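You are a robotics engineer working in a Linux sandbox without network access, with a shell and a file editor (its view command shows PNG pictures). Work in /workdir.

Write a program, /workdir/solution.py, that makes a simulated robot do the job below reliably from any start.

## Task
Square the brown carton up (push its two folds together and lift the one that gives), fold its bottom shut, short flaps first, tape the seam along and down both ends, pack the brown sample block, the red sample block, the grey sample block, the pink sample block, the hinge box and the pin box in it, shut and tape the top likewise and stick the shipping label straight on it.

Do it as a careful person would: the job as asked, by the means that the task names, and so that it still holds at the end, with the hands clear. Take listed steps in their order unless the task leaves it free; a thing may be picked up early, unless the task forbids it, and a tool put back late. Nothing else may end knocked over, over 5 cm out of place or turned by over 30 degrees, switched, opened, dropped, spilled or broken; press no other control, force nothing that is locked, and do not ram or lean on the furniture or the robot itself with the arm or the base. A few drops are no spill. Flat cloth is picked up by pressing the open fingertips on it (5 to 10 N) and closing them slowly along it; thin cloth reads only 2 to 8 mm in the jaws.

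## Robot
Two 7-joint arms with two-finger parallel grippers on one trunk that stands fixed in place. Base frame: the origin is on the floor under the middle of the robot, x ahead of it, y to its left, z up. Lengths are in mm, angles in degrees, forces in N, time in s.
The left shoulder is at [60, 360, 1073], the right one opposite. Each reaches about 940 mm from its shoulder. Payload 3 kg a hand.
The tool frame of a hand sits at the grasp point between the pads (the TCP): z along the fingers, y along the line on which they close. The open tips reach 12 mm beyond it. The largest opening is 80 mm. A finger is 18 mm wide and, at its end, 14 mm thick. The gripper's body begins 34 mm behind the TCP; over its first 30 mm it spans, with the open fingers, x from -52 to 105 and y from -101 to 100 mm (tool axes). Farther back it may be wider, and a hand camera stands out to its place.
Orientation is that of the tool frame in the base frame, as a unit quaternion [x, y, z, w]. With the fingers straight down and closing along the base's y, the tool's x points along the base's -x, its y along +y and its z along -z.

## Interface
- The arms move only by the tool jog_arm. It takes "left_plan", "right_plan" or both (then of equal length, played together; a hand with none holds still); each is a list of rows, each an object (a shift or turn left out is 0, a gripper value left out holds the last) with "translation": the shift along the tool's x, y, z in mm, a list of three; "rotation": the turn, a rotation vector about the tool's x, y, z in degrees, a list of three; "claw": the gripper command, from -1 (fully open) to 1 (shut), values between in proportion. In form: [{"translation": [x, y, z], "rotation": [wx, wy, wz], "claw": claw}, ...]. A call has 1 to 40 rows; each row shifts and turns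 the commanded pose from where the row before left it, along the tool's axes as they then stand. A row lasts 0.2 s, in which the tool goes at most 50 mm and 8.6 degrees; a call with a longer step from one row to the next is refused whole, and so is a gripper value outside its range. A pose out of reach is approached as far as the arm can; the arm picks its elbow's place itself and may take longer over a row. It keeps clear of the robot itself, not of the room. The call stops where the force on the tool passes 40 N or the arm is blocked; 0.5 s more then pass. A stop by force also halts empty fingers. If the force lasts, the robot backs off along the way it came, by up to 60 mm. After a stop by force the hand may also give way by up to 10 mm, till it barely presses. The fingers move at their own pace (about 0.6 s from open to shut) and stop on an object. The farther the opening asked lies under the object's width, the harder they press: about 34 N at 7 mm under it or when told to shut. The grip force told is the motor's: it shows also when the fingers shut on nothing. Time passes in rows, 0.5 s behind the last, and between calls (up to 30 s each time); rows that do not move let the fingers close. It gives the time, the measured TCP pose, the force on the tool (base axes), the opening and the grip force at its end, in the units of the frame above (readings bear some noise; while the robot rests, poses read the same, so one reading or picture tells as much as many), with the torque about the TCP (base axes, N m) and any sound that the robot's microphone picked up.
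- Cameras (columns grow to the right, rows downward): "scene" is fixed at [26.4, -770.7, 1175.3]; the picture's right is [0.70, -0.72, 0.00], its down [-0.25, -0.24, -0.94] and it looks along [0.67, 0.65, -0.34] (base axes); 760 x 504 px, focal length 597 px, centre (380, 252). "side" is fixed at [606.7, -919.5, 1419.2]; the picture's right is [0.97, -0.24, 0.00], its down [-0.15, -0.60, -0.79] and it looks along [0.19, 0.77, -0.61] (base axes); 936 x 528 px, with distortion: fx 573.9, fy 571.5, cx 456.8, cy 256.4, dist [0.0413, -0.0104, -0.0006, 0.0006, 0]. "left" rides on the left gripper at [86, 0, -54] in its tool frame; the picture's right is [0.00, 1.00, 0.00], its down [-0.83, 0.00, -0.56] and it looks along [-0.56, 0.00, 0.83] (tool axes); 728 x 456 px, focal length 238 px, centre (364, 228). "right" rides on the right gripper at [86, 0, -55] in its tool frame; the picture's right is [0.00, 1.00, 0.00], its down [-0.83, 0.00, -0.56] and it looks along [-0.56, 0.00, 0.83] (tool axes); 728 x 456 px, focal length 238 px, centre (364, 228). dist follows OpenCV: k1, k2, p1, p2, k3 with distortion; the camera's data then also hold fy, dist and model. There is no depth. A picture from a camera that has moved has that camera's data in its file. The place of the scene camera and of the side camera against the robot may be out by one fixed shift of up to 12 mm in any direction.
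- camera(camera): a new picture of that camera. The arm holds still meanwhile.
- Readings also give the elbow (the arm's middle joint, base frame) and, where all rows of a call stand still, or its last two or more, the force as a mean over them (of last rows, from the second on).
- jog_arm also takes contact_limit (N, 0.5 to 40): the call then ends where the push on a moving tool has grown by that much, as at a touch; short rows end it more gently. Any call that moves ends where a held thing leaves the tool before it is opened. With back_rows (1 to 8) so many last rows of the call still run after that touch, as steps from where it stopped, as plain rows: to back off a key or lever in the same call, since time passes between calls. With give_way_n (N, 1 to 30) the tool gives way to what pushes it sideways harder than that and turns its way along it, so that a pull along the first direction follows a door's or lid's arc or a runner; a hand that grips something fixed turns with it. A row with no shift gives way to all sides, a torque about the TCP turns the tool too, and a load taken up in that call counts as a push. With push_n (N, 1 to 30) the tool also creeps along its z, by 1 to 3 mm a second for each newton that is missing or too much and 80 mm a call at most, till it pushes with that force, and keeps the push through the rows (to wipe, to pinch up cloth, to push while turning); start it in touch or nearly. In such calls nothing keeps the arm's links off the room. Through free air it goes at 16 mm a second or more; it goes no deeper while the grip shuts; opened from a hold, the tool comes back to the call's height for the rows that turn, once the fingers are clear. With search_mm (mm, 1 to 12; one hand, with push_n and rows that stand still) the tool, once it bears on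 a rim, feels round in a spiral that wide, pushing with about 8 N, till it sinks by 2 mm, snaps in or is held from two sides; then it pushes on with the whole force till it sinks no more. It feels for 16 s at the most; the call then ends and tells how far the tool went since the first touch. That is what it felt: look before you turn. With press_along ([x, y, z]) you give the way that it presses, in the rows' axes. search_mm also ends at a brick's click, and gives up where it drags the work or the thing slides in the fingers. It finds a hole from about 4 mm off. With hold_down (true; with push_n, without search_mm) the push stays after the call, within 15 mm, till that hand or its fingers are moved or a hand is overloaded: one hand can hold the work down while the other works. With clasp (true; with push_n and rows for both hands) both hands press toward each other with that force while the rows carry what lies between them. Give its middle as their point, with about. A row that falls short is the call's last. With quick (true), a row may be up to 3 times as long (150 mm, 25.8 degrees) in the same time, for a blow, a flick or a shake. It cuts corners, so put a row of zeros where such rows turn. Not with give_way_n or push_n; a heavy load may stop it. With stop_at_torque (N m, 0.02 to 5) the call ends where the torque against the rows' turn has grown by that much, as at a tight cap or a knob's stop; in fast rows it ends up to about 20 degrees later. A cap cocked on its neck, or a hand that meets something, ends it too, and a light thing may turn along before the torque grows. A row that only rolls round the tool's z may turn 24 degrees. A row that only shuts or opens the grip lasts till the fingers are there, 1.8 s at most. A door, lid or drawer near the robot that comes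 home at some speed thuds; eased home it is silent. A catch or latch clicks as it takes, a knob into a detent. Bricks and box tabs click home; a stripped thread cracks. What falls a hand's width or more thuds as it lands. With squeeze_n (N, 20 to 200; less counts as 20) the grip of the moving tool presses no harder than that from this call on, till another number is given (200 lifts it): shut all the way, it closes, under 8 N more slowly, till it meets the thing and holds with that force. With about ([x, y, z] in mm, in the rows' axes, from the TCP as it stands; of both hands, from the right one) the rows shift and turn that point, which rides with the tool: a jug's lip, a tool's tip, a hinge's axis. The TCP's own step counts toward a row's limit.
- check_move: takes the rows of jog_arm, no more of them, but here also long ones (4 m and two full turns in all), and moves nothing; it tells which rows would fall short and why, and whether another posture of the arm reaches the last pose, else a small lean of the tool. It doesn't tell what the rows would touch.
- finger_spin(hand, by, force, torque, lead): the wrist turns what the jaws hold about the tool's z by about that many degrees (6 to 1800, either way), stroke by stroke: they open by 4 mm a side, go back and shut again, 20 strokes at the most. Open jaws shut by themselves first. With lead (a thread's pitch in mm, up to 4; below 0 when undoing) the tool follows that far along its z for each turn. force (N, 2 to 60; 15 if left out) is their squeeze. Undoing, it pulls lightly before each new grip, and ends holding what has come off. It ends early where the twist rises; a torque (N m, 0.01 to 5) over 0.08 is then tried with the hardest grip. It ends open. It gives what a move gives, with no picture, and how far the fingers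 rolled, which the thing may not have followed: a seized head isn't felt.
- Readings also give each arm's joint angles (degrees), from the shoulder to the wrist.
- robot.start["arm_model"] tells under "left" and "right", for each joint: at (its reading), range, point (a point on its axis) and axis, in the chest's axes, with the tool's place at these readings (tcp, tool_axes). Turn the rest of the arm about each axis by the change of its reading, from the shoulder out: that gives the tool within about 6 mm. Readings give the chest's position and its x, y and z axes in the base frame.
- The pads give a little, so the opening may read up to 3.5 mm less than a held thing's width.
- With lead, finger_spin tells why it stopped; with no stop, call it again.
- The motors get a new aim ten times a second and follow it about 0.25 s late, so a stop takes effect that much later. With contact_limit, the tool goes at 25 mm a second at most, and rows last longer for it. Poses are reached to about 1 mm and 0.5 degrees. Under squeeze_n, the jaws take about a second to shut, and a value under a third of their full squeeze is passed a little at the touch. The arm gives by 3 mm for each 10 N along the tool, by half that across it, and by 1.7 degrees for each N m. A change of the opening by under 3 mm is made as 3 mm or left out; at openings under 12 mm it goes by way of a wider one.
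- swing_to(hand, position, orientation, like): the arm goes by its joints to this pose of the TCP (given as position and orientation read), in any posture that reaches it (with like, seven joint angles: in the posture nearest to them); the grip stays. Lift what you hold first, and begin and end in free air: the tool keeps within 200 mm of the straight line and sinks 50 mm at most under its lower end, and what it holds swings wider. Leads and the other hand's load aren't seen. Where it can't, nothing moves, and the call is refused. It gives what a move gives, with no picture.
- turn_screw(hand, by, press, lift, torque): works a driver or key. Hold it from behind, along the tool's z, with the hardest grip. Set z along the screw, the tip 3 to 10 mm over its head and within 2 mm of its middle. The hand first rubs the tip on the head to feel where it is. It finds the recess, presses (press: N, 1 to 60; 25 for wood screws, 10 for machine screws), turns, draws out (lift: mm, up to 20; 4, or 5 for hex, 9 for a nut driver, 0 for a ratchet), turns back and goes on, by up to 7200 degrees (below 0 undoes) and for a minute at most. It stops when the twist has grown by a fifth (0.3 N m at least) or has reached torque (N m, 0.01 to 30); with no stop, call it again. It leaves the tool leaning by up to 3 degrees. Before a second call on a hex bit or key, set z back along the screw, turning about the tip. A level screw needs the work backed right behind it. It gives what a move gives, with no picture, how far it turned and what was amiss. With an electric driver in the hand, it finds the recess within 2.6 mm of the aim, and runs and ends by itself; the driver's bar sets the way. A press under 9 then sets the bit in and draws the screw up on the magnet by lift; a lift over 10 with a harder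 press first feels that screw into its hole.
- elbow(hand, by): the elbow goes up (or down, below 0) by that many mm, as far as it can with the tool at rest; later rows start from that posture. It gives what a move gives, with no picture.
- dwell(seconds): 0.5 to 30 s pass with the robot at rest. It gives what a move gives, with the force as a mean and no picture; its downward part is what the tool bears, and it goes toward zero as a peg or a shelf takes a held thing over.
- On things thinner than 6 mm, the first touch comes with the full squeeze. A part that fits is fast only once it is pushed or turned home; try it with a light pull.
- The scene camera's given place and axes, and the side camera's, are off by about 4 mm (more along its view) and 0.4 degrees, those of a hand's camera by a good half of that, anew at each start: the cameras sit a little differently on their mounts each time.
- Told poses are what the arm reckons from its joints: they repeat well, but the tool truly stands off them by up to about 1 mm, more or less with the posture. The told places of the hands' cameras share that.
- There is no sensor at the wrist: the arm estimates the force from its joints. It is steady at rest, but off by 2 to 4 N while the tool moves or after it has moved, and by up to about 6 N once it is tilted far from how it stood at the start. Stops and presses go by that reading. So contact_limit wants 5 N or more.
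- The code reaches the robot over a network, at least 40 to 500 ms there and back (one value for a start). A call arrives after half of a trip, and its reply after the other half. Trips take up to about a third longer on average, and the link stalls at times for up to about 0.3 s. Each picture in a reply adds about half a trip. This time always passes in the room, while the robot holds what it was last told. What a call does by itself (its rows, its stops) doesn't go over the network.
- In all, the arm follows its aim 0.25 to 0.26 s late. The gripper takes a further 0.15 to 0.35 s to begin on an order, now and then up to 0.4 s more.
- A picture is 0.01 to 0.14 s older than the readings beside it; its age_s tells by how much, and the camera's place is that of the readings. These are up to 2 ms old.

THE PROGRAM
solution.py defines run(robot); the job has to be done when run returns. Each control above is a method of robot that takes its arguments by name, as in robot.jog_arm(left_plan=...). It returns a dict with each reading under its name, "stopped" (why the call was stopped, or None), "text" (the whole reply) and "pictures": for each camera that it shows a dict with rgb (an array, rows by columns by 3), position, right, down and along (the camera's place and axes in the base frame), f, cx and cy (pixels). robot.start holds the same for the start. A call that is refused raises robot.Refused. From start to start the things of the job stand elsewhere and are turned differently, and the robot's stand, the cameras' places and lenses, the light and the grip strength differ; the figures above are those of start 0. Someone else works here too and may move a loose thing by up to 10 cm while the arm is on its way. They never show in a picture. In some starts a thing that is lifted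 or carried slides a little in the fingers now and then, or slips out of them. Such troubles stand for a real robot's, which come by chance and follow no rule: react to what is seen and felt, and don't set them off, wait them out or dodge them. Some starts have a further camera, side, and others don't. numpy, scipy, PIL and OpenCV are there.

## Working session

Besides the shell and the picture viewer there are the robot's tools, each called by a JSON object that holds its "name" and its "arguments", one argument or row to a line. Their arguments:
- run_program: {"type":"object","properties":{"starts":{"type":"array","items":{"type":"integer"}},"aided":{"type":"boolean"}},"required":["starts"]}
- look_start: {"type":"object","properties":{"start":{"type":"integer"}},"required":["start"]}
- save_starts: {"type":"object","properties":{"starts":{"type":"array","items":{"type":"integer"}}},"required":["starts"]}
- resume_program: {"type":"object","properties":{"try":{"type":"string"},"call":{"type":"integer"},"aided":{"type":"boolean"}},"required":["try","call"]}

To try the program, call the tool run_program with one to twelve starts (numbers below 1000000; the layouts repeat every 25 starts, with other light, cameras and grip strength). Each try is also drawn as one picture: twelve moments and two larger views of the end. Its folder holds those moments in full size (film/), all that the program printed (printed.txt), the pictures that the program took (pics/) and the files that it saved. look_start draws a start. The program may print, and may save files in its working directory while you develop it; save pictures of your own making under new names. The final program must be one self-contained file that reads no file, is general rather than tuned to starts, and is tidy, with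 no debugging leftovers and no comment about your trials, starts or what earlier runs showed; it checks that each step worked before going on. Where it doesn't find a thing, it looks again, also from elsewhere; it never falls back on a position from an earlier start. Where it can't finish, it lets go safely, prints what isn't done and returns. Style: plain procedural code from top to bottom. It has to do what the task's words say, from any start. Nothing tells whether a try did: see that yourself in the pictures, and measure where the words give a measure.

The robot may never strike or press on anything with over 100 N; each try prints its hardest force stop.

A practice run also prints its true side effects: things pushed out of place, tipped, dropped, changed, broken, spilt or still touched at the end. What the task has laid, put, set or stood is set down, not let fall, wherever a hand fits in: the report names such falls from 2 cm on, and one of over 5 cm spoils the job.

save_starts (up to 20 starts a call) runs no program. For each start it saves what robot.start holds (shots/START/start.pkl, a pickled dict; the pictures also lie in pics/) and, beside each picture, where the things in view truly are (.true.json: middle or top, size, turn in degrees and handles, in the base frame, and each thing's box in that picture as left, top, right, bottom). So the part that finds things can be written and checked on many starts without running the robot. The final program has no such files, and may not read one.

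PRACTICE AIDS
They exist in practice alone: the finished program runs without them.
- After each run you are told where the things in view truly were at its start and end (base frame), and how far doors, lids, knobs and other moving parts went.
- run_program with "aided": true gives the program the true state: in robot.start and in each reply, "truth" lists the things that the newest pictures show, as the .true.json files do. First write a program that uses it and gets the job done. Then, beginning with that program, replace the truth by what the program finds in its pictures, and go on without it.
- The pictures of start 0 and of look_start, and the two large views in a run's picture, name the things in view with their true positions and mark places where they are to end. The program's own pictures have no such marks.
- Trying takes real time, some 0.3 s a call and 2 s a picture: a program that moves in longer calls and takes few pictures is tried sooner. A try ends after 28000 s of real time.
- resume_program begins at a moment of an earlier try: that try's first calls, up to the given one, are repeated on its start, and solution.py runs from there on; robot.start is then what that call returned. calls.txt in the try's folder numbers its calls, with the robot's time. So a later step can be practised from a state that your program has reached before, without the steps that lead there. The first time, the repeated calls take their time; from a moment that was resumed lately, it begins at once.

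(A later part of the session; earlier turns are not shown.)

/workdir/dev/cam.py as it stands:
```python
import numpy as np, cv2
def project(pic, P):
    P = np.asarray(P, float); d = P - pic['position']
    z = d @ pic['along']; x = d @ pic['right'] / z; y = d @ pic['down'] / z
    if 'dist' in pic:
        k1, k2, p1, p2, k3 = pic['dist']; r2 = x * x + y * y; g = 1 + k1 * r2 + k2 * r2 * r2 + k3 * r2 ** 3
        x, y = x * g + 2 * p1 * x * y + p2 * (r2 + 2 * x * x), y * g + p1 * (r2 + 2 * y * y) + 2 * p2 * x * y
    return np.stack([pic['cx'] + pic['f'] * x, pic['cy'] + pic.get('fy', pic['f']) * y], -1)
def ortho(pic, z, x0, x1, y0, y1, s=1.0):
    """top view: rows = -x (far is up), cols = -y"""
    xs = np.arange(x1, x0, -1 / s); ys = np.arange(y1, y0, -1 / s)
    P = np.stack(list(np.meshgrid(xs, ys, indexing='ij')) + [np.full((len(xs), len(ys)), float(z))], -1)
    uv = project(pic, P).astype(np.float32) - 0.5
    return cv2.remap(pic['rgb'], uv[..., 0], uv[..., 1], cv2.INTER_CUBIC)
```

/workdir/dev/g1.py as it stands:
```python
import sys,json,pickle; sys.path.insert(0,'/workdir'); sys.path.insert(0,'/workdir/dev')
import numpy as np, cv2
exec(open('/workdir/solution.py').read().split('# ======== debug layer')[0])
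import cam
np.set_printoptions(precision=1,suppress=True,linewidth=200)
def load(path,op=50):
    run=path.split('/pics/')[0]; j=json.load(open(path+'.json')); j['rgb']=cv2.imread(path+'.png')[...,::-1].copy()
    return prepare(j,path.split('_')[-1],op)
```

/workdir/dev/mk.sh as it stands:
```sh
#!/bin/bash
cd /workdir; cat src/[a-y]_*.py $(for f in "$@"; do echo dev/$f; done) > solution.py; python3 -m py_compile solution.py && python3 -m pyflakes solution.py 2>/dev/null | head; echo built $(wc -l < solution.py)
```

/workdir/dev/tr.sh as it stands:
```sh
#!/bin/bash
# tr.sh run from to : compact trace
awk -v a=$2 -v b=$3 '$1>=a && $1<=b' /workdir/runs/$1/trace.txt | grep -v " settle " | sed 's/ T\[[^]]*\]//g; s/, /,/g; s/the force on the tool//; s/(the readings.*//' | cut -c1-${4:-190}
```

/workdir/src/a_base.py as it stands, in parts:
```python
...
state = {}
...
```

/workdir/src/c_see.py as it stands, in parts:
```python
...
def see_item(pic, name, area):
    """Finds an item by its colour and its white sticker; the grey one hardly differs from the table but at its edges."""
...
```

```bash
cd /workdir; bash dev/tr.sh 077_start3 9 60 130; python3 -c "
import pickle,numpy as np; np.set_printoptions(precision=0,suppress=True); d=pickle.load(open('runs/077_start3/state_survey.pkl','rb')); print(d['items'],d['carton'],d['table end'])"
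```

```text
10 11.4 approach_item [579,-38,880] F[0.0,0.3,0.6] o79.9 q[22,33,16,103,-12,46,0]  
11 12.3 approach_item [579,-38,854] F[-1.1,0.3,0.5] o79.9 q[23,35,16,103,-13,43,0]  
14 15.3 bring_item [577,-37,791] F[-2.3,0.0,0.0] o61.9 q[24,42,14,102,-15,38,2]  
15 17.1 bring_item [577,-37,763] F[-1.5,-0.4,0.2] o61.9 q[25,46,13,101,-16,35,3]  
16 18.8 bring_item [577,-37,763] F[-1.3,-0.3,0.0] o47.6 q[25,46,13,101,-16,35,3]  
17 19.9 bring_item [577,-38,778] F[-1.2,0.2,-1.7] o47.6 q[25,44,13,102,-15,37,2]  
18 21.1 bring_item [576,-38,879] F[-1.9,-1.0,-1.2] o47.6 q[23,32,16,104,-12,46,0]  
19 26.2 bring_item [611,150,880] F[-0.9,-1.3,-1.6] o47.6 q[-17,28,39,118,-27,42,-141]  
21 29.1 set_item_down [610,150,779] F[-2.3,-0.6,1.2] o47.6 q[-11,40,31,115,-36,34,-136]  
23 32.4 set_item_down [611,150,763] F[-1.2,-0.2,1.0] o47.6 q[-10,42,29,114,-38,32,-134] stopped in row 6 (left hand):  changed by 
24 33.7 set_item_down [611,150,763] F[-0.7,-0.2,-0.3] o62.6 q[-10,42,29,114,-38,32,-134]  
25 34.7 set_item_down [611,149,792] F[-0.8,0.0,-0.3] o62.6 q[-12,39,32,116,-35,35,-136]  
26 36.0 set_item_down [611,150,880] F[-1.0,0.1,-0.4] o62.6 q[-18,29,40,118,-27,42,-141]  
27 44.1 approach_item [676,-32,880] F[-1.1,-0.2,0.4] o79.9 q[39,45,-8,80,7,56,119]  
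28 45.0 approach_item [676,-32,854] F[-2.8,-0.3,0.9] o79.9 q[41,48,-11,80,10,54,117]  
31 48.1 bring_item [675,-34,791] F[-2.0,-0.8,-0.3] o61.9 q[43,54,-14,78,15,49,114]  
32 49.9 bring_item [675,-34,763] F[-1.5,0.6,0.9] o61.9 q[43,58,-13,77,15,47,113]  
33 53.4 bring_item [675,-33,763] F[-1.4,0.6,0.8] o0.0 q[43,58,-13,77,15,47,113]  
34 54.5 bring_item [675,-33,778] F[-1.9,-0.5,0.2] o0.0 q[43,56,-13,78,15,48,113]  
35 55.4 set_item_down [675,-33,779] F[-1.8,0.2,0.2] o0.0 q[43,56,-13,78,15,48,113]  
37 58.4 set_item_down [676,-34,758] F[-2.1,0.7,0.2] o0.0 q[42,58,-13,76,15,47,113]  
38 59.9 set_item_down [676,-33,758] F[-2.5,-0.2,0.1] o62.2 q[42,58,-13,77,15,46,113]  
39 61.2 set_item_down [676,-34,788] F[-2.2,-0.4,-0.5] o62.2 q[43,55,-14,79,15,48,113]  
40 62.5 set_item_down [675,-33,880] F[-1.6,0.1,-0.6] o62.2 q[44,45,-15,81,13,55,114]  
41 63.8 find_items [675,-33,990] F[-1.7,-1.4,0.7] o62.2 q[44,38,-16,76,11,67,116]  
42 67.3 find_items [669,110,1030] F[-1.0,-0.6,-0.7] o79.9 q[25,26,-4,87,5,74,20]  
44 72.2 approach_item [585,-60,880] F[-1.8,-0.6,1.5] o79.9 q[54,36,-18,98,14,48,119]  
45 73.1 approach_item [586,-60,853] F[-0.8,0.7,0.2] o79.9 q[58,40,-22,98,19,46,116]  
48 76.2 find_items [584,-60,990] F[-0.9,-0.2,-0.7] o79.9 q[60,28,-26,95,13,60,119]  
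49 79.8 find_items [669,109,1030] F[-1.4,0.0,0.4] o79.9 q[35,27,-16,87,11,75,16]  
51 84.8 approach_item [586,-59,880] F[-1.3,0.7,0.3] o79.9 q[61,38,-26,98,21,49,115]  
52 85.8 approach_item [587,-60,854] F[-0.2,-0.4,-0.3] o79.9 q[60,40,-25,98,22,47,114]  
55 88.8 find_items [586,-59,989] F[-2.4,0.4,-1.3] o79.9 q[63,29,-29,95,16,60,118]  
56 92.5 find_items [670,110,1030] F[-0.4,-1.1,-0.2] o79.9 q[37,28,-19,86,11,76,15]  
58 97.5 approach_item [587,-59,880] F[-0.5,1.5,1.2] o79.9 q[63,39,-29,97,23,50,114]  
59 98.4 approach_item [587,-60,853] F[-2.2,0.3,0.3] o79.9 q[62,41,-27,97,24,48,113]  
{'brown sample block': array([590., -49., 135.]), 'red sample block': array([599.,  64., 182.]), 'grey sample block': array([676., -16., 270.]), 'pink sample block': array([706., 227., 343.]), 'hinge box': array([765.,  36., 288.]), 'pin box': array([859., 189., 272.])} [ 649. -326.    1.] 404.0
```

```bash
cd /workdir && grep -n "passed its limit" runs/077_start4/trace.txt | cut -c1-60; n=$(grep -m1 "passed its limit" runs/077_start4/trace.txt | cut -d' ' -f1); bash dev/tr.sh 077_start4 $((n-14)) $((n+24)) 130; python3 -c "
import pickle,numpy as np; np.set_printoptions(precision=0,suppress=True); d=pickle.load(open('runs/077_start4/state_survey.pkl','rb')); print(d['items'],d['carton'],d['table end'])"
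```

```text
40:49 71.7 drag_item [761, -5, 786] F[-0.9, 0.3, 0.4] T[-0.0
48:58 84.5 drag_item [761, -6, 786] F[-0.4, 0.6, 1.6] T[0.03
35 47.4 bring_item [679,-23,880] F[0.5,0.0,-0.9] o47.5 q[38,44,-8,81,7,55,114]  
36 53.6 bring_item [685,285,879] F[0.6,-1.8,-0.3] o47.5 q[-12,30,20,109,-14,43,-74]  
38 56.3 set_item_down [685,285,779] F[-0.4,-0.2,-0.4] o47.5 q[-9,41,16,107,-19,34,-71]  
40 59.2 set_item_down [685,286,763] F[-0.2,-0.4,0.4] o47.5 q[-9,43,16,107,-19,33,-71] stopped in row 6 (left hand):  changed by as
41 60.4 set_item_down [685,286,763] F[-0.2,-0.3,0.6] o62.4 q[-9,43,16,107,-19,33,-71]  
42 61.3 set_item_down [685,286,793] F[-0.7,-0.8,-1.2] o62.4 q[-10,39,17,108,-18,35,-72]  
43 62.5 set_item_down [684,286,879] F[0.7,-0.1,-1.3] o62.4 q[-12,30,20,110,-14,44,-74]  
44 66.9 approach_item [763,-8,880] F[-0.8,1.2,-0.5] o80.0 q[29,51,0,72,-9,45,35]  
45 67.6 approach_item [762,-8,875] F[-0.8,1.0,0.7] o80.0 q[29,52,0,72,-9,44,35]  
48 70.3 drag_item [761,-5,796] F[-0.6,0.6,-0.5] o56.8 q[29,59,-1,71,-10,37,36]  
49 71.7 drag_item [761,-5,786] F[-0.9,0.3,0.4] o40.8 q[29,60,-1,70,-10,37,36] stopped in row 4 (left hand):  passed its limit at 4
50 75.3 back_off [760,-5,1080] F[0.2,0.6,-1.6] o40.8 q[29,40,0,62,-8,65,31]  
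51 76.0 back_off [690,-340,1079] F[0.8,0.8,2.1] o80.0 q[3,27,-1,77,0,94,-3]  
53 79.5 approach_item [761,-5,881] F[-1.5,0.7,-0.2] o79.8 q[29,50,-1,74,-9,44,34]  
54 80.2 approach_item [761,-5,876] F[-1.2,0.2,1.3] o79.8 q[29,51,-1,74,-9,43,34]  
57 83.1 drag_item [761,-5,796] F[-0.2,1.2,0.0] o51.7 q[29,59,-1,71,-9,38,35]  
58 84.5 drag_item [761,-6,786] F[-0.4,0.6,1.6] o31.9 q[29,61,-1,70,-9,38,36] stopped in row 4 (left hand):  passed its limit at 40
59 88.0 back_off [761,-6,1079] F[-0.4,0.1,-1.2] o35.8 q[29,40,0,62,-7,66,31]  
60 88.8 back_off [690,-340,1080] F[0.7,0.9,0.3] o80.0 q[3,27,-1,77,0,94,-3]  
62 92.4 approach_item [761,-5,880] F[-1.4,0.2,0.4] o79.7 q[29,51,-1,73,-9,44,34]  
63 93.1 approach_item [761,-5,876] F[-1.7,0.0,0.0] o79.7 q[29,51,-1,73,-9,44,34]  
66 95.9 drag_item [760,-4,796] F[-1.2,-0.2,0.8] o54.3 q[29,59,-1,71,-9,37,35]  
67 97.3 drag_item [760,-5,786] F[-1.6,0.0,-0.2] o23.7 q[29,60,-1,71,-9,37,36] stopped in row 4 (left hand):  changed by as much as
68 98.5 drag_item [743,5,786] F[1.7,-1.9,2.8] o15.6 q[30,56,-2,78,-10,33,36]  
69 99.7 drag_item [743,6,879] F[0.9,0.1,-1.0] o15.7 q[29,46,-1,82,-9,40,35]  
70 101.4 approach_item [744,4,880] F[-0.5,-0.5,-0.7] o80.0 q[26,54,3,64,-3,62,31]  
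71 102.3 approach_item [744,4,858] F[-0.8,-0.8,-0.3] o80.0 q[26,56,3,64,-3,60,31]  
{'brown sample block': array([600.,  -6., 273.]), 'red sample block': array([601., 100., 268.]), 'grey sample block': array([680.,  -4., 267.]), 'pink sample block': array([681.,  98., 272.]), 'hinge box': array([764.,  -7., 272.]), 'pin box': array([730., 183.,  18.])} [ 737. -294.   -0.] 402.0
```

```bash
cd /workdir && bash dev/mk.sh >/dev/null; ls runs/077_start3/pics | sed -n '20,44p' | grep png | tr '\n' ' '; cat > dev/i2.py <<'E'
exec(open('/workdir/dev/g1.py').read())
state.update(pickle.load(open('/workdir/runs/077_start3/state_survey.pkl','rb')))
import glob
fs=sorted(glob.glob('/workdir/runs/077_start3/pics/*_left.json'))[4:12]; ims=[]
for f in fs:
    p=load(f[:-5],80); v=see_item(p,'grey sample block',(516,656,-114,26)); print(f[-14:],p['position'],v)
    ims.append(cam.ortho(p,762,516,656,-114,26,2.2)[...,::-1])
cv2.imwrite('/workdir/tmp/a.png',np.vstack([np.hstack(ims[:4]),np.hstack(ims[4:])]))
E
python3 dev/i2.py
```

```text
010_right.png 015_left.png 036_left.png 053_left.png 058_left.png 062_left.png 067_left.png 071_left.png 076_left.png 080_left.png 085_left.png 089_left.png 094_left.png /015_left.json [518.1  20.7 907.8] (array([587., -48., 495.]), 0.7970399856567383)
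/036_left.json [ 678.3 -116.7  906.7] (array([587.,  59., 180.]), 0)
/053_left.json [ 592.6  107.6 1094.7] (array([586. , -44. , 268.5]), 0.9085731506347656)
/058_left.json [ 584.8 -144.5  907. ] (array([572., -60.,   0.]), 0.5901418685913086)
/062_left.json [ 593.1  108.1 1095.7] (array([587. , -44. , 268.5]), 0.9747726440429688)
/067_left.json [ 585.9 -144.4  908.2] (array([573. , -60. ,  -1.5]), 0.5680102825164796)
/071_left.json [ 594.4  107.7 1095.6] (array([587. , -44. , 268.5]), 0.9855731010437012)
/076_left.json [ 586.7 -144.1  907. ] (array([590., -84., 177.]), 0.5664275169372559)
```

View /workdir/tmp/a.png

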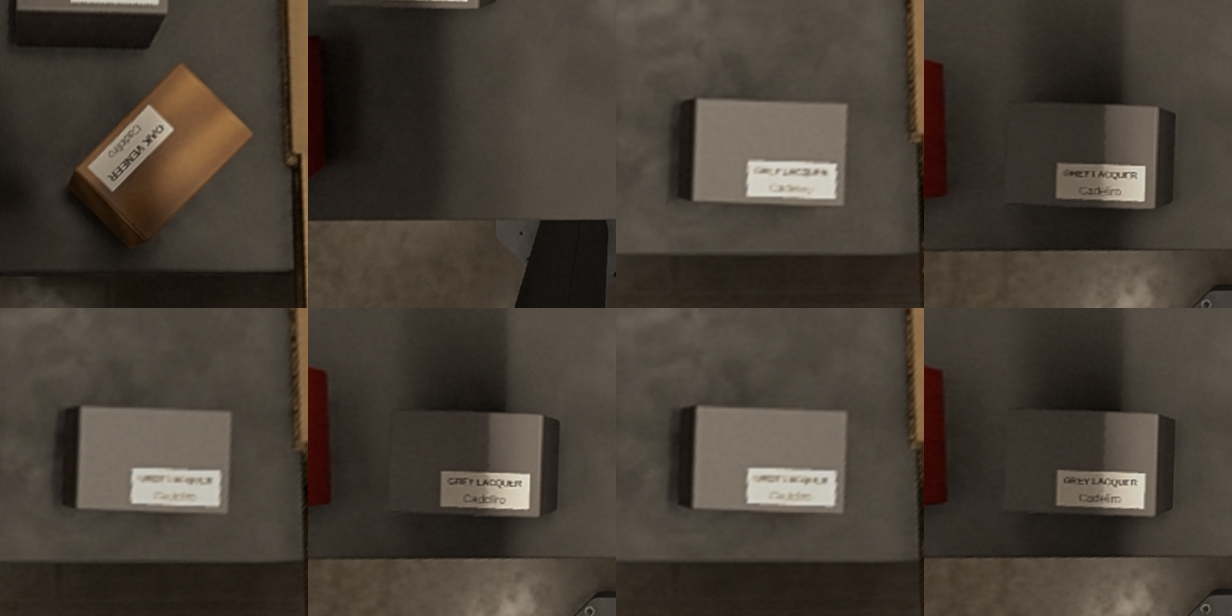

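```bash
cd /workdir && grep -n "press_label\|lay_label" runs/077_start0/trace.txt | head -1 | cut -c1-20; bash dev/tr.sh 077_start0 497 547 150 | grep -v find_carton; echo; bash dev/tr.sh 077_start1 625 652 190 | grep -v take_label;  grep "grey\|approach_item" runs/077_start1/trace.txt | sed -n '20,40p' | cut -c1-50 | tr '\n' ';'
```

```text
416:497 1114.6 lay_l
497 1114.6 lay_label [670,-448,969] F[1.0,-0.6,0.8] o23.4 q[-54,44,52,88,-11,83,-127]  
498 1117.8 lay_label [593,-340,986] F[0.2,-1.8,-2.5] o0.3 q[27,61,40,64,-58,24,-62]  
501 1124.6 lay_label [570,-310,872] F[1.2,-4.0,-0.3] o0.3 q[27,64,32,72,-67,14,-51]  
502 1127.5 lay_label [617,-378,868] F[-0.7,-0.2,1.6] o23.4 q[-55,44,53,109,-13,64,-123]  
503 1129.0 lay_label [617,-377,862] F[-4.8,-0.2,17.1] o23.4 q[-55,44,52,108,-13,64,-123]  
504 1130.5 lay_label [570,-310,877] F[0.2,-0.9,-4.2] o12.2 q[27,63,32,73,-67,15,-52]  
505 1134.0 lay_label [547,-279,877] F[1.1,-2.3,-3.1] o12.2 q[27,55,27,83,-72,9,-41]  
506 1136.1 lay_label [530,-253,1004] F[-0.9,-1.1,-3.3] o12.2 q[16,40,39,97,-61,15,-51]  
507 1138.3 lay_label [628,-391,1020] F[0.2,0.8,0.2] o23.4 q[-60,33,61,100,-4,81,-124]  
511 1148.0 press_label [562,151,1098] F[-0.2,-0.2,0.0] o12.2 q[-13,-2,35,117,2,65,21] | [618,-383,979] F[0.2,0.6,-0.3] o23.4 q[-62,22,61,117,-12,59,-1
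512 1149.9 press_label [617,-382,869] F[0.4,-0.8,-0.3] o23.4 q[-53,33,50,120,-23,47,-114]  
514 1157.6 press_label [593,-349,860] F[-0.8,0.4,2.2] o23.4 q[-53,31,52,126,-24,43,-110] stopped in row 28 (right hand):  passed its limit at 40 N (th
515 1159.3 back_off [562,151,1098] F[-0.7,-0.7,-0.1] o30.4 q[-13,-2,35,117,2,65,21]  
516 1160.9 back_off [593,-349,860] F[-0.5,-0.1,0.6] o29.4 q[-53,31,52,126,-24,43,-110]  
517 1164.1 back_off [594,-349,1080] F[0.3,0.0,1.5] o29.4 q[-74,3,73,115,6,70,-128]  
525 1178.8 press_label [559,150,1100] F[-0.4,-1.6,-1.1] o30.4 q[-5,-3,27,117,1,65,22] | [618,-383,978] F[0.3,-1.1,0.9] o23.4 q[-63,23,63,117,-14,59,-1
526 1180.7 press_label [618,-383,867] F[-0.4,0.1,0.6] o23.4 q[-55,34,52,120,-26,48,-112]  
528 1190.9 press_label [580,-329,866] F[-1.0,-1.2,-1.1] o23.4 q[-54,30,55,128,-24,42,-108]  
529 1195.7 press_label [562,-302,860] F[-0.7,0.6,1.8] o23.4 q[-54,28,57,132,-24,40,-104] stopped in row 20 (right hand):  passed its limit at 40 N (th
530 1197.0 back_off [562,-302,860] F[-0.2,0.6,1.1] o29.7 q[-54,28,57,132,-24,40,-104]  
531 1200.2 back_off [561,-302,1081] F[-1.6,-0.8,-0.8] o29.7 q[-100,17,109,122,-8,68,-112]  
539 1215.0 press_label [560,150,1100] F[0.0,-0.7,-0.9] o30.4 q[1,-2,22,117,1,65,22] | [617,-382,978] F[-0.3,-0.3,0.3] o23.4 q[-67,26,68,117,-19,60,-11
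540 1217.0 press_label [617,-381,867] F[0.1,-0.5,0.6] o23.4 q[-58,37,56,120,-30,49,-109]  
542 1227.3 press_label [580,-330,865] F[0.2,0.7,0.2] o23.4 q[-58,33,59,128,-29,44,-104]  
543 1232.6 press_label [561,-302,866] F[0.2,-0.1,2.2] o23.4 q[-58,31,61,132,-28,42,-102]  
544 1234.3 press_label [562,-303,1001] F[1.2,-0.1,0.1] o23.4 q[-83,20,90,128,-13,58,-110]  

631 1258.8 lay_label [615,-11,1057] F[-1.6,-1.8,-2.6] o23.6 q[-8,19,44,107,-11,44,14]  left hand out of reach,approached as far as the arm can: row 6 (row 6: the arm would meet the other arm
632 1259.8 back_off [615,-11,1057] F[-1.7,-1.7,-2.4] o29.8 q[-8,19,44,107,-11,44,13]  
633 1260.8 back_off [614,-11,1080] F[-1.7,-0.4,-2.7] o29.8 q[-8,17,45,105,-10,47,12]  
634 1262.4 back_off [806,-166,1079] F[-1.3,0.5,-0.8] o0.3 q[-1,25,18,102,12,10,65]  
636 1269.3 find_carton [609,-86,1057] F[-3.0,0.0,-2.7] o29.8 q[-7,34,54,93,-18,54,-37] | [609,-552,1056] F[0.4,0.3,0.1] o0.3 q[-60,12,39,108,10,68,-111]  
639 1272.1 lay_label [588,-191,970] F[-2.2,-1.6,-3.5] o23.6 q[16,38,33,97,-30,23,8]  
640 1274.7 lay_label [664,-300,985] F[0.7,0.0,1.4] o0.3 q[-32,37,35,88,16,87,-38]  
643 1280.6 lay_label [684,-330,872] F[-1.1,1.6,2.7] o0.3 q[-30,49,31,85,10,78,-41]  
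644 1283.2 lay_label [637,-263,867] F[-3.7,-1.2,-2.3] o23.6 q[29,63,26,66,-31,27,5]  
645 1284.4 lay_label [638,-263,860] F[-3.0,0.1,4.4] o23.6 q[29,64,26,66,-32,26,6]  
646 1285.7 lay_label [684,-330,877] F[0.0,0.2,1.2] o12.2 q[-30,48,31,85,10,79,-41]  
647 1288.9 lay_label [706,-363,877] F[-0.6,-0.1,0.2] o12.2 q[-29,53,30,76,8,84,-42]  
648 1290.7 lay_label [723,-387,1004] F[-1.0,0.8,0.9] o12.2 q[-29,50,30,61,10,101,-38]  
649 1292.9 lay_label [628,-247,1020] F[-1.7,-0.8,-3.8] o23.6 q[23,47,33,74,-28,37,4]  
650 1296.2 find_carton [608,-86,1057] F[-2.0,-1.7,-2.1] o23.6 q[-4,32,50,93,-14,54,-39] | [607,-552,1057] F[0.6,0.1,-0.5] o12.2 q[-58,11,36,109,11,68,-112]  
304 602.9 approach_item [670, 252, 854] F[-1.6, -2;310 618.3 approach_item [672, 254, 990] F[-1.6, -3;311 619.7 approach_item [673, 254, 852] F[-3.0, -1;317 635.1 approach_item [670, 252, 989] F[-0.6, -1;318 636.5 approach_item [670, 253, 853] F[-3.4, -2;324 652.1 approach_item [672, 255, 990] F[-1.6, -0;325 653.6 approach_item [671, 254, 852] F[-2.8, -0;331 669.0 approach_item [671, 254, 990] F[-0.6, -2;332 670.4 approach_item [670, 254, 853] F[-2.1, -3;338 685.8 approach_item [672, 255, 990] F[-1.7, -1;339 687.4 approach_item [672, 254, 852] F[-1.9, -1;345 702.8 approach_item [672, 254, 990] F[-2.4, -1;346 704.2 approach_item [672, 253, 853] F[-2.4, -1;352 719.6 approach_item [670, 253, 990] F[-1.3, -0;353 721.0 approach_item [671, 253, 854] F[-1.9, -1;359 736.4 approach_item [672, 253, 989] F[-2.5, -2;360 737.8 approach_item [672, 253, 853] F[-1.6, -0;366 753.2 approach_item [672, 254, 990] F[0.0, -1.;367 754.6 approach_item [672, 253, 853] F[-1.4, -2;382 782.0 approach_item [670, 254, 990] F[-2.6, -1;383 783.5 approach_item [670, 254, 853] F[-1.4, -1;
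```

```bash
cd /workdir && bash dev/tr.sh 077_start0 462 470 170; bash dev/tr.sh 077_start0 266 274 170;  bash dev/tr.sh 077_start1 468 474 170; grep -c . runs/077_start0/trace.txt; for s in 0 1 4 6 8; do grep "put_gun\|carry_gun_off\|take_gun\|close_on_gun\|bring_gun" runs/077_start$s/trace.txt | grep -o " o[0-9.]* " | tr -d '\n o' | cut -c1-1; done; python3 - <<'E'
import re
for s in (0,1,4,6,8):
    print(s,[ (l.split()[0],re.findall(r' o([\d.]+)',l)[-1]) for l in open(f'/workdir/runs/077_start{s}/trace.txt') if l.split()[2] in('carry_gun_off','take_gun') ])
E
```

```text
462 1033.3 roll [524,-124,942] F[-5.2,1.0,-5.6] o22.0 q[-52,25,64,150,139,62,-44]  heard: rip,snap
463 1035.0 let_flaps_go [706,-156,892] F[0.0,-1.8,-2.8] o0.0 q[8,80,59,45,-17,63,-105]  
464 1038.4 draw_back [662,97,1032] F[0.2,-4.3,-3.0] o0.0 q[-43,56,76,97,-13,63,-108]  
465 1040.3 draw_back [492,-98,943] F[-2.0,-0.7,-4.5] o22.0 q[-51,23,68,154,145,65,-48]  
466 1045.0 draw_back [752,-327,1108] F[-3.3,-1.7,-5.7] o22.0 q[-69,40,74,112,90,37,39]  
467 1051.6 carry_gun_off [690,-760,972] F[-0.1,2.2,-0.8] o0.0 q[-47,44,22,71,-16,68,-25] stopped in row 28 (right hand): the held thing left the tool; the commanded pose 
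468 1052.8 carry_gun_off [692,-760,971] F[0.1,1.9,-0.9] o0.0 q[-47,44,22,70,-16,68,-25]  
469 1054.4 let_gun_go [692,-760,971] F[0.0,1.8,-0.8] o49.3 q[-47,44,22,70,-16,68,-25]  
470 1057.7 find_carton [626,-32,1058] F[-1.5,-0.4,-1.5] o0.0 q[-15,29,55,100,-15,50,-33] | [625,-503,1058] F[-0.2,-1.0,-0.5] o49.3 q[-68,12,52,112,10,61,-97]  
266 602.3 bring_item [772,209,763] F[-0.7,-0.5,0.8] o61.2 q[-1,58,17,78,-20,48,-29]  
267 604.0 bring_item [772,209,763] F[-0.9,-0.2,0.6] o47.6 q[-1,58,17,77,-20,48,-29]  
268 605.3 bring_item [773,209,778] F[-1.0,-1.0,-2.4] o47.6 q[-1,56,17,78,-19,49,-29]  
269 607.4 bring_item [773,209,990] F[-0.2,-0.3,-1.8] o47.6 q[-3,39,21,76,-14,68,-32]  
270 609.5 bring_item [760,148,989] F[-1.0,0.2,-0.2] o23.4 q[0,40,24,74,-17,69,-44] stopped in row 5 (left hand): the held thing left the tool; the commanded pose is now t
271 615.1 bring_item [582,-177,991] F[1.0,0.9,-1.1] o0.0 q[20,49,42,68,-32,74,-120]  
273 624.6 find_items [670,110,1030] F[-1.1,-1.1,-1.7] o79.8 q[10,27,14,87,-3,74,24]  
468 943.4 bring_item [639,48,796] F[-2.0,-1.8,-1.3] o60.0 q[14,43,15,101,-16,39,-52]  
469 945.1 bring_item [639,47,768] F[-0.9,-1.5,0.4] o60.0 q[15,46,14,100,-17,37,-52]  
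470 946.7 bring_item [639,47,768] F[-0.6,-1.4,0.0] o43.9 q[15,46,14,100,-17,37,-51]  
471 947.7 bring_item [639,48,782] F[-0.3,-1.3,-3.0] o43.9 q[14,44,15,100,-16,38,-52]  
472 949.4 bring_item [640,48,959] F[-0.9,-2.5,-3.3] o30.8 q[11,27,20,100,-11,55,-55] stopped in row 6 (left hand): the held thing left the tool; the commanded pose is now
473 950.3 bring_item [640,48,990] F[-1.4,-0.9,-3.1] o5.3 q[11,25,20,98,-10,59,-56]  
474 953.1 find_items [670,110,1030] F[-1.2,-2.8,-1.9] o80.1 q[16,26,6,87,0,75,22]  
480
5
5
5
5
5
0 [('70', '22.0'), ('156', '22.0'), ('200', '22.0'), ('422', '22.0'), ('467', '0.0'), ('468', '0.0'), ('577', '22.0')]
1 [('166', '21.9'), ('210', '21.9'), ('554', '21.9'), ('599', '21.9')]
4 [('96', '0.0'), ('97', '0.0'), ('107', '22.0'), ('193', '22.0'), ('238', '22.0'), ('463', '22.0'), ('507', '22.0')]
6 [('19', '21.9'), ('105', '21.9'), ('147', '21.9'), ('384', '21.9'), ('427', '21.9')]
8 [('76', '21.9'), ('168', '21.9'), ('210', '21.9')]
```

```bash
cd /workdir && python3 - <<'E'
import json,glob
for f in sorted(glob.glob('runs/073_start17/pics/*_right.json'))[-22:]:
    j=json.load(open(f)); print(f[-14:-5],[round(a) for a in j['position']],[round(a,1) for a in j['along']],end=' | ')
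E
```

```text
399_right [599, -598, 1119] [0.0, 0.8, -0.5] | 408_right [599, -507, 1082] [0.0, 0.8, -0.6] | 420_right [599, -601, 1082] [0.2, 0.8, -0.6] | 427_right [600, -600, 1083] [0.2, 0.8, -0.6] | 435_right [600, -600, 1083] [0.2, 0.8, -0.6] | 444_right [692, -536, 1075] [-0.0, 0.8, -0.7] | 446_right [581, -762, 976] [0.6, -0.0, -0.8] | 451_right [611, -763, 826] [0.6, -0.0, -0.8] | 453_right [611, -763, 871] [0.6, -0.0, -0.8] | 457_right [722, -430, 1147] [0.5, 0.6, -0.6] | 497_right [717, -365, 1196] [0.5, 0.6, -0.6] | 506_right [600, -597, 1082] [0.2, 0.8, -0.6] | 509_right [808, -553, 975] [-0.3, 0.8, -0.5] | 526_right [600, -595, 1082] [0.2, 0.8, -0.6] | 534_right [599, -595, 1083] [0.2, 0.8, -0.6] | 537_right [738, -156, 1011] [0.7, 0.2, -0.7] | 539_right [698, -155, 1052] [0.7, 0.2, -0.7] | 541_right [718, -156, 981] [0.8, 0.2, -0.6] | 546_right [597, -593, 1081] [0.2, 0.8, -0.6] | 550_right [738, -155, 1009] [0.7, 0.2, -0.7] | 552_right [699, -155, 1050] [0.7, 0.2, -0.7] | 554_right [718, -154, 980] [0.8, 0.2, -0.6] | 
```

```bash
cd /workdir && wc -l src/* && cat src/a_base.py src/b_arm.py
```

```text
   76 src/a_base.py
  243 src/b_arm.py
  309 src/c_see.py
   57 src/d_survey.py
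  146 src/e_gun.py
  214 src/f_items.py
  128 src/g_square.py
   87 src/h_flaps.py
  150 src/i_tape.py
   66 src/j_turn.py
   48 src/k_pack.py
  108 src/l_label.py
   71 src/m_run.py
 1703 total
"""Erects a flat carton, tapes its bottom, packs it, tapes its top and labels it.

Lengths are in mm, angles in degrees. A pose is a pair (position, rotation matrix) in the base frame.
"""
import re

import cv2
import numpy as np
from scipy.spatial.transform import Rotation

X, Y, Z = np.eye(3)
DOWN = np.diag([-1.0, 1.0, -1.0])
HANDS = ("left", "right")
SIDE = {"left": 1, "right": -1}

TABLE = 740.0
TABLE_FRONT = 535.0

state = {}


class Trouble(Exception):
    """A step that could not be done."""


# ---------------------------------------------------------------- geometry

def vec(*values):
    return np.array(values, float)


def unit(v):
    return np.asarray(v, float) / np.linalg.norm(v)


def sin(angle):
    return np.sin(np.radians(angle))


def cos(angle):
    return np.cos(np.radians(angle))


def wrap(angle, period=360):
    return (angle + period / 2) % period - period / 2


def rot(axis, angle):
    return Rotation.from_rotvec(unit(axis) * np.radians(angle)).as_matrix()


def tool(z, x):
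    """The rotation of a hand whose fingers point along z and whose camera stands out toward x."""
    z = unit(z)
    x = unit(x - z * np.dot(x, z))
    return np.column_stack([x, np.cross(z, x), z])


def cuboid(low, high):
    return np.array([[x, y, z] for x in (low[0], high[0]) for y in (low[1], high[1]) for z in (low[2], high[2])], float)


def lattice(low, high, step=13):
    grid = np.meshgrid(*(np.linspace(a, b, int(np.ceil(abs(b - a) / step)) + 1) for a, b in zip(low, high)))
    return np.stack(grid, -1).reshape(-1, 3)


def disc(centre, radius):
    angles = np.arange(0, 360, 12)
    return np.asarray(centre, float) + radius * np.column_stack([cos(angles), sin(angles), 0 * angles])


def placed(parts, x, y, yaw, z=TABLE):
    turn = rot(Z, yaw)
    return [part @ turn.T + vec(x, y, z) for part in parts]


# ---------------------------------------------------------------- the arms

LINKS = ((0, 333, 0), (0, 0, -90), (0, 316, 90), (82.5, 0, 90), (-82.5, 384, -90), (0, 0, 90), (88, 0, 90))
LOWEST = vec(-164, -99, -164, -174, -164, 1, -164)
HIGHEST = vec(164, 99, 164, -6, 164, 213, 164)
REST = {"left": (vec(560, 150, 1100), DOWN), "right": (vec(540, -600, 1100), DOWN)}


def shoulder(hand):
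    return vec(60, 360 * SIDE[hand], 1073)


def link_angles(hand, readings):
    s = -SIDE[hand]
    return vec(s, 1, s, -1, s, -1, s) * readings + vec(0, 0, 0, 0, 0, 180, 45 * s)


def tool_pose(hand, angles):
    position, turn = shoulder(hand) - 333 * Z, np.eye(3)
    for (offset, length, twist), angle in zip(LINKS, angles):
        position = position + offset * turn[:, 0]
        turn = turn @ rot(X, twist) @ rot(Z, angle)
        position = position + length * turn[:, 2]
    return position + 207 * turn[:, 2], turn @ rot(Z, 180 + 45 * SIDE[hand])


def postures(hand, pose):
    """All sets of link angles that reach the pose, for every second degree of the last joint."""
    def back(turn, angles):
        return turn @ Rotation.from_rotvec(-np.nan_to_num(angles)[:, None] * Z).as_matrix()

    position, turn = pose[:2]
    quarter = rot(X, 90)
    q7 = np.radians(np.arange(-164, 165, 2))
    link6 = back(turn @ rot(Z, -180 - 45 * SIDE[hand]), q7) @ quarter.T
    span = shoulder(hand) - (position - 207 * turn[:, 2] - 88 * link6[:, :, 0])
    span6 = np.einsum("nji,nj->ni", link6, span)
    upper, lower = np.hypot(316, 82.5), np.hypot(384, 82.5)
    found = []
    with np.errstate(invalid="ignore"):
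        q4 = np.arccos((upper ** 2 + lower ** 2 - (span ** 2).sum(1)) / (2 * upper * lower))
        q4 += np.arctan2(316, 82.5) + np.arctan2(384, 82.5) - 2 * np.pi
        across = 82.5 - 82.5 * np.cos(q4) - 316 * np.sin(q4)
        bend = np.arccos((82.5 * np.sin(q4) - 316 * np.cos(q4) - 384) / np.hypot(span6[:, 0], span6[:, 1]))
        for wrist in (1, -1):
            q6 = (np.arctan2(span6[:, 0], span6[:, 1]) + wrist * bend) % (2 * np.pi)
            link5 = back(link6, q6) @ quarter.T
            span5 = np.einsum("nji,nj->ni", link5, span)
            q5 = np.arctan2(-span5[:, 1] / across, span5[:, 0] / across)
            link3 = back(back(link5, q5) @ quarter, q4) @ quarter.T
            for k in (1, -1):
                q1 = np.arctan2(k * link3[:, 1, 2], k * link3[:, 0, 2])
                q2 = k * np.arccos(np.clip(link3[:, 2, 2], -1, 1))
                q3 = np.arctan2(k * link3[:, 2, 1], -k * link3[:, 2, 0])
                found.append(np.degrees(np.column_stack([q1, q2, q3, q4, q5, q6, q7])))
        found = np.vstack(found)
        return found[((found > LOWEST) & (found < HIGHEST)).all(1)]


def joint_room(angles):
    return np.minimum(angles - LOWEST, HIGHEST - angles)


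def leeway(hand, pose):
    """How far the joints can keep off their limits in that pose; 0 if it is out of reach."""
    return joint_room(postures(hand, pose)).min(1).max(initial=0)


def reachable(hand, pose):
    """Whether the arm gets there elbow up, with room left in all its joints."""
    found = postures(hand, pose)
    return bool(((joint_room(found).min(1) > 14) & (np.abs(found[:, 2]) < 50) & (np.abs(found[:, 4]) < 90)).any())


def note(reply):
    state["now"].update(reply)
    state["heard"] += " ".join(re.findall(r"heard: (.*)", reply["text"])) + " "
    return reply


def measured(hand):
    now = state["now"]
    return np.array(now[hand + "_position"], float), Rotation.from_quat(now[hand + "_orientation"]).as_matrix()


def opening(hand):
    return state["now"][hand + "_opening"]


def aim(hand):
    """The pose that the hand was last told to take."""
    return state[hand, "aim"]


def shifted(pose, shift, *width):
    return (pose[0] + shift, pose[1], *width)


def rows_to(start, goal, steps):
    spin = Rotation.from_matrix(start[1].T @ goal[1]).as_rotvec() / steps
    rows = []
    for k in range(steps):
        turn = start[1] @ Rotation.from_rotvec(spin * k).as_matrix()
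        rows.append({"translation": (turn.T @ (goal[0] - start[0]) / steps).tolist(), "rotation": np.degrees(spin).tolist()})
        if len(goal) > 2:
            rows[-1]["claw"] = float(np.clip(1 - goal[2] / 40, -1, 1))
    return rows


def move(left=None, right=None, speed=200, turn=40, **options):
    """Leads the hands in step through waypoints (position, rotation[, opening]).

    Gives True if a touch under contact_limit ended the move; any other stop is a Trouble.
    """
    paths = {hand: path if isinstance(path, list) else [path] for hand, path in zip(HANDS, (left, right)) if path}
    count = max(len(path) for path in paths.values())
    paths = {hand: path + path[-1:] * (count - len(path)) for hand, path in paths.items()}
    first = 0
    for _ in range(8):
        rows, waypoint_of_row = {hand: [] for hand in paths}, []
        for i in range(first, count):
            legs = {hand: (path[i - 1] if i > first else aim(hand), path[i]) for hand, path in paths.items()}
            seconds = max(max(np.linalg.norm(b[0] - a[0]) / speed, np.degrees(Rotation.from_matrix(a[1].T @ b[1]).magnitude()) / turn)
                          for a, b in legs.values())
            steps = max(1, int(np.ceil(seconds / 0.2 - 1e-6)))
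            waypoint_of_row += [i] * steps
            for hand, (a, b) in legs.items():
                rows[hand] += rows_to(a, b, steps)
        for done in range(0, len(waypoint_of_row), 40):
            reply = note(state["robot"].jog_arm(**{hand + "_plan": rows[hand][done:done + 40] for hand in rows}, **options))
            stop = reply["stopped"] or "".join(re.findall(r".*out of reach.*", reply["text"]))
            if stop:
                break
        else:
            state.update({(hand, "aim"): path[-1][:2] for hand, path in paths.items()})
            return False
        state.update({(hand, "aim"): measured(hand) for hand in (HANDS if reply["stopped"] else paths)})
        if "as much as was asked" in stop:
            return True
        if "held thing left" not in stop:
            raise Trouble(stop)
        first = waypoint_of_row[min(done + int(re.search(r"row (\d+)", stop).group(1)), len(waypoint_of_row)) - 1]
    raise Trouble("the move was stopped again and again")


def move_both(steps, **options):
    """Like move, for a list of steps that each hold a waypoint for either hand."""
    return move(*([step[hand] for step in steps] for hand in HANDS), **options)


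def settle(*hands):
    """Takes the pose of a hand that rests in free air for the one that it was told, which clears errors that add up."""
    note(state["robot"].dwell(seconds=0.5))
    state.update({(hand, "aim"): measured(hand) for hand in hands})


def grip(hand, width, **options):
    move(**{hand: shifted(aim(hand), 0, width)}, **options)


def hand_points(position, turn, width):
    """Points all over a hand in that pose."""
    boxes = [((-32, -101, -104), (32, 101, -34)), ((-52, -22, -94), (-32, 22, -34)), ((67, -18, -73), (105, 18, -35)),
             ((-46, -46, -260), (46, 46, -104))]
    for s in (1, -1):
        boxes += [((-9, s * width / 2, -12), (9, s * (width / 2 + 14), 12)), ((-10, s * (width / 2 + 3), -34), (10, s * (width / 2 + 26), -12))]
    return np.vstack([lattice(*box) for box in boxes]) @ turn.T + position


def depth_in_carton(pose):
    """How far a hand in that pose would have to be raised to keep well clear of the opened carton."""
    if not state["shape"]:
        return 0
    values = state["carton"]
    corners, points = (points @ rot(Z, values[2]) for points in (np.vstack(carton_shape(values, *state["shape"][1:])), hand_points(*pose, 80)))
    low, high = corners.min(0) - 20, corners.max(0) + 20
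    return (high[2] - points[((points > low) & (points < high)).all(1), 2]).max(initial=0)


def glide(hand, goal, like=None):
    """Waypoints to goal along which all joints turn evenly, to the posture nearest to the present one or to like.

    Where that way would sag or graze the carton, it is raised.
    """
    start = link_angles(hand, state["now"][hand + "_joint angles"])
    found = postures(hand, goal)
    if not len(found):
        raise Trouble(f"the {hand} arm can't reach {np.round(goal[0])}")
    wanted = start if like is None else like
    cost = ((found - wanted) ** 2).sum(1) + 6 * (np.maximum(0, 30 - joint_room(found)) ** 2).sum(1)
    if like is None:
        cost += 3 * (found[:, [2, 4]] ** 2).sum(1) + 1e6 * (joint_room(found).min(1) < 12)
    change = found[cost.argmin()] - start
    steps = int(max(np.abs(change).max() / 7, np.linalg.norm(goal[0] - aim(hand)[0]) / 36)) + 1
    floor = min(goal[0][2], aim(hand)[0][2])
    way = [tool_pose(hand, start + change * k / steps) for k in range(1, steps)]
    way = [(np.maximum(position, (-np.inf, -np.inf, floor)), turn) for position, turn in way]
    depths, ks = vec(*map(depth_in_carton, way)), np.arange(1, steps)
    lifts = [min((depths - 15 * np.abs(ks - k)).max(), 35 * k, 35 * (steps - k)) for k in ks]
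    return [shifted(pose, lift * Z, *goal[2:]) for pose, lift in zip(way, lifts)] + [goal]


def travel(left=None, right=None, like=(None, None), **options):
    """Takes the hands through free air."""
    move(*(goal and glide(hand, goal, posture) for hand, goal, posture in zip(HANDS, (left, right), like)), speed=240, turn=42, **options)


def rise(hand, z, **options):
    position, turn = aim(hand)
    if position[2] < z:
        move(**{hand: (vec(*position[:2], z), turn)}, **options)


def facing(hand, eye, target):
    """A pose that puts a hand's camera at eye, or as near to it as the arm can, looking at target."""
    for shift in sorted(lattice((-60, -60, 0), (60, 60, 90), 30), key=np.linalg.norm):
        along = unit(target - eye - shift)
        right = unit(np.cross(Z, along))
        turn = np.column_stack([right, np.cross(along, right), along]) @ np.array([unit(MOUNT[key]) for key in AXES])
        pose = eye + shift - turn @ MOUNT["position"], turn
        if leeway(hand, pose) > 20:
            return pose
    raise Trouble(f"the {hand} hand's camera can't be brought to {np.round(eye)}")


def arm_shape(hand):
    """The fingers, the gripper, the wrist and the forearm, generously."""
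    position, turn = measured(hand)
    half = opening(hand) / 2
    parts = [cuboid((-13, s * (half - 4), -36), (13, s * (half + 22), 16)) for s in (1, -1)]
    parts += [cuboid((-36, -105, -108), (36, 105, -30)), cuboid((-56, -26, -100), (109, 26, -30)), cuboid((-60, -60, -290), (60, 60, -100))]
    ball = cuboid((-80, -80, -80), (80, 80, 80))
    return [part @ turn.T + position for part in parts] + [np.vstack([ball + position - 230 * turn[:, 2], ball + state["now"][hand + "_elbow"]])]


def look(hand):
    """A picture from a hand's camera, with the other arm masked out."""
    pic = prepare(note(state["robot"].camera(camera=hand))["pictures"][hand], hand, opening(hand))
    ahead = [part for part in arm_shape(HANDS[hand == "left"]) if ((part - pic["position"]) @ pic["along"]).min() > 10]
    pic["free"] *= silhouette(pic, ahead) == 0
    return pic
```

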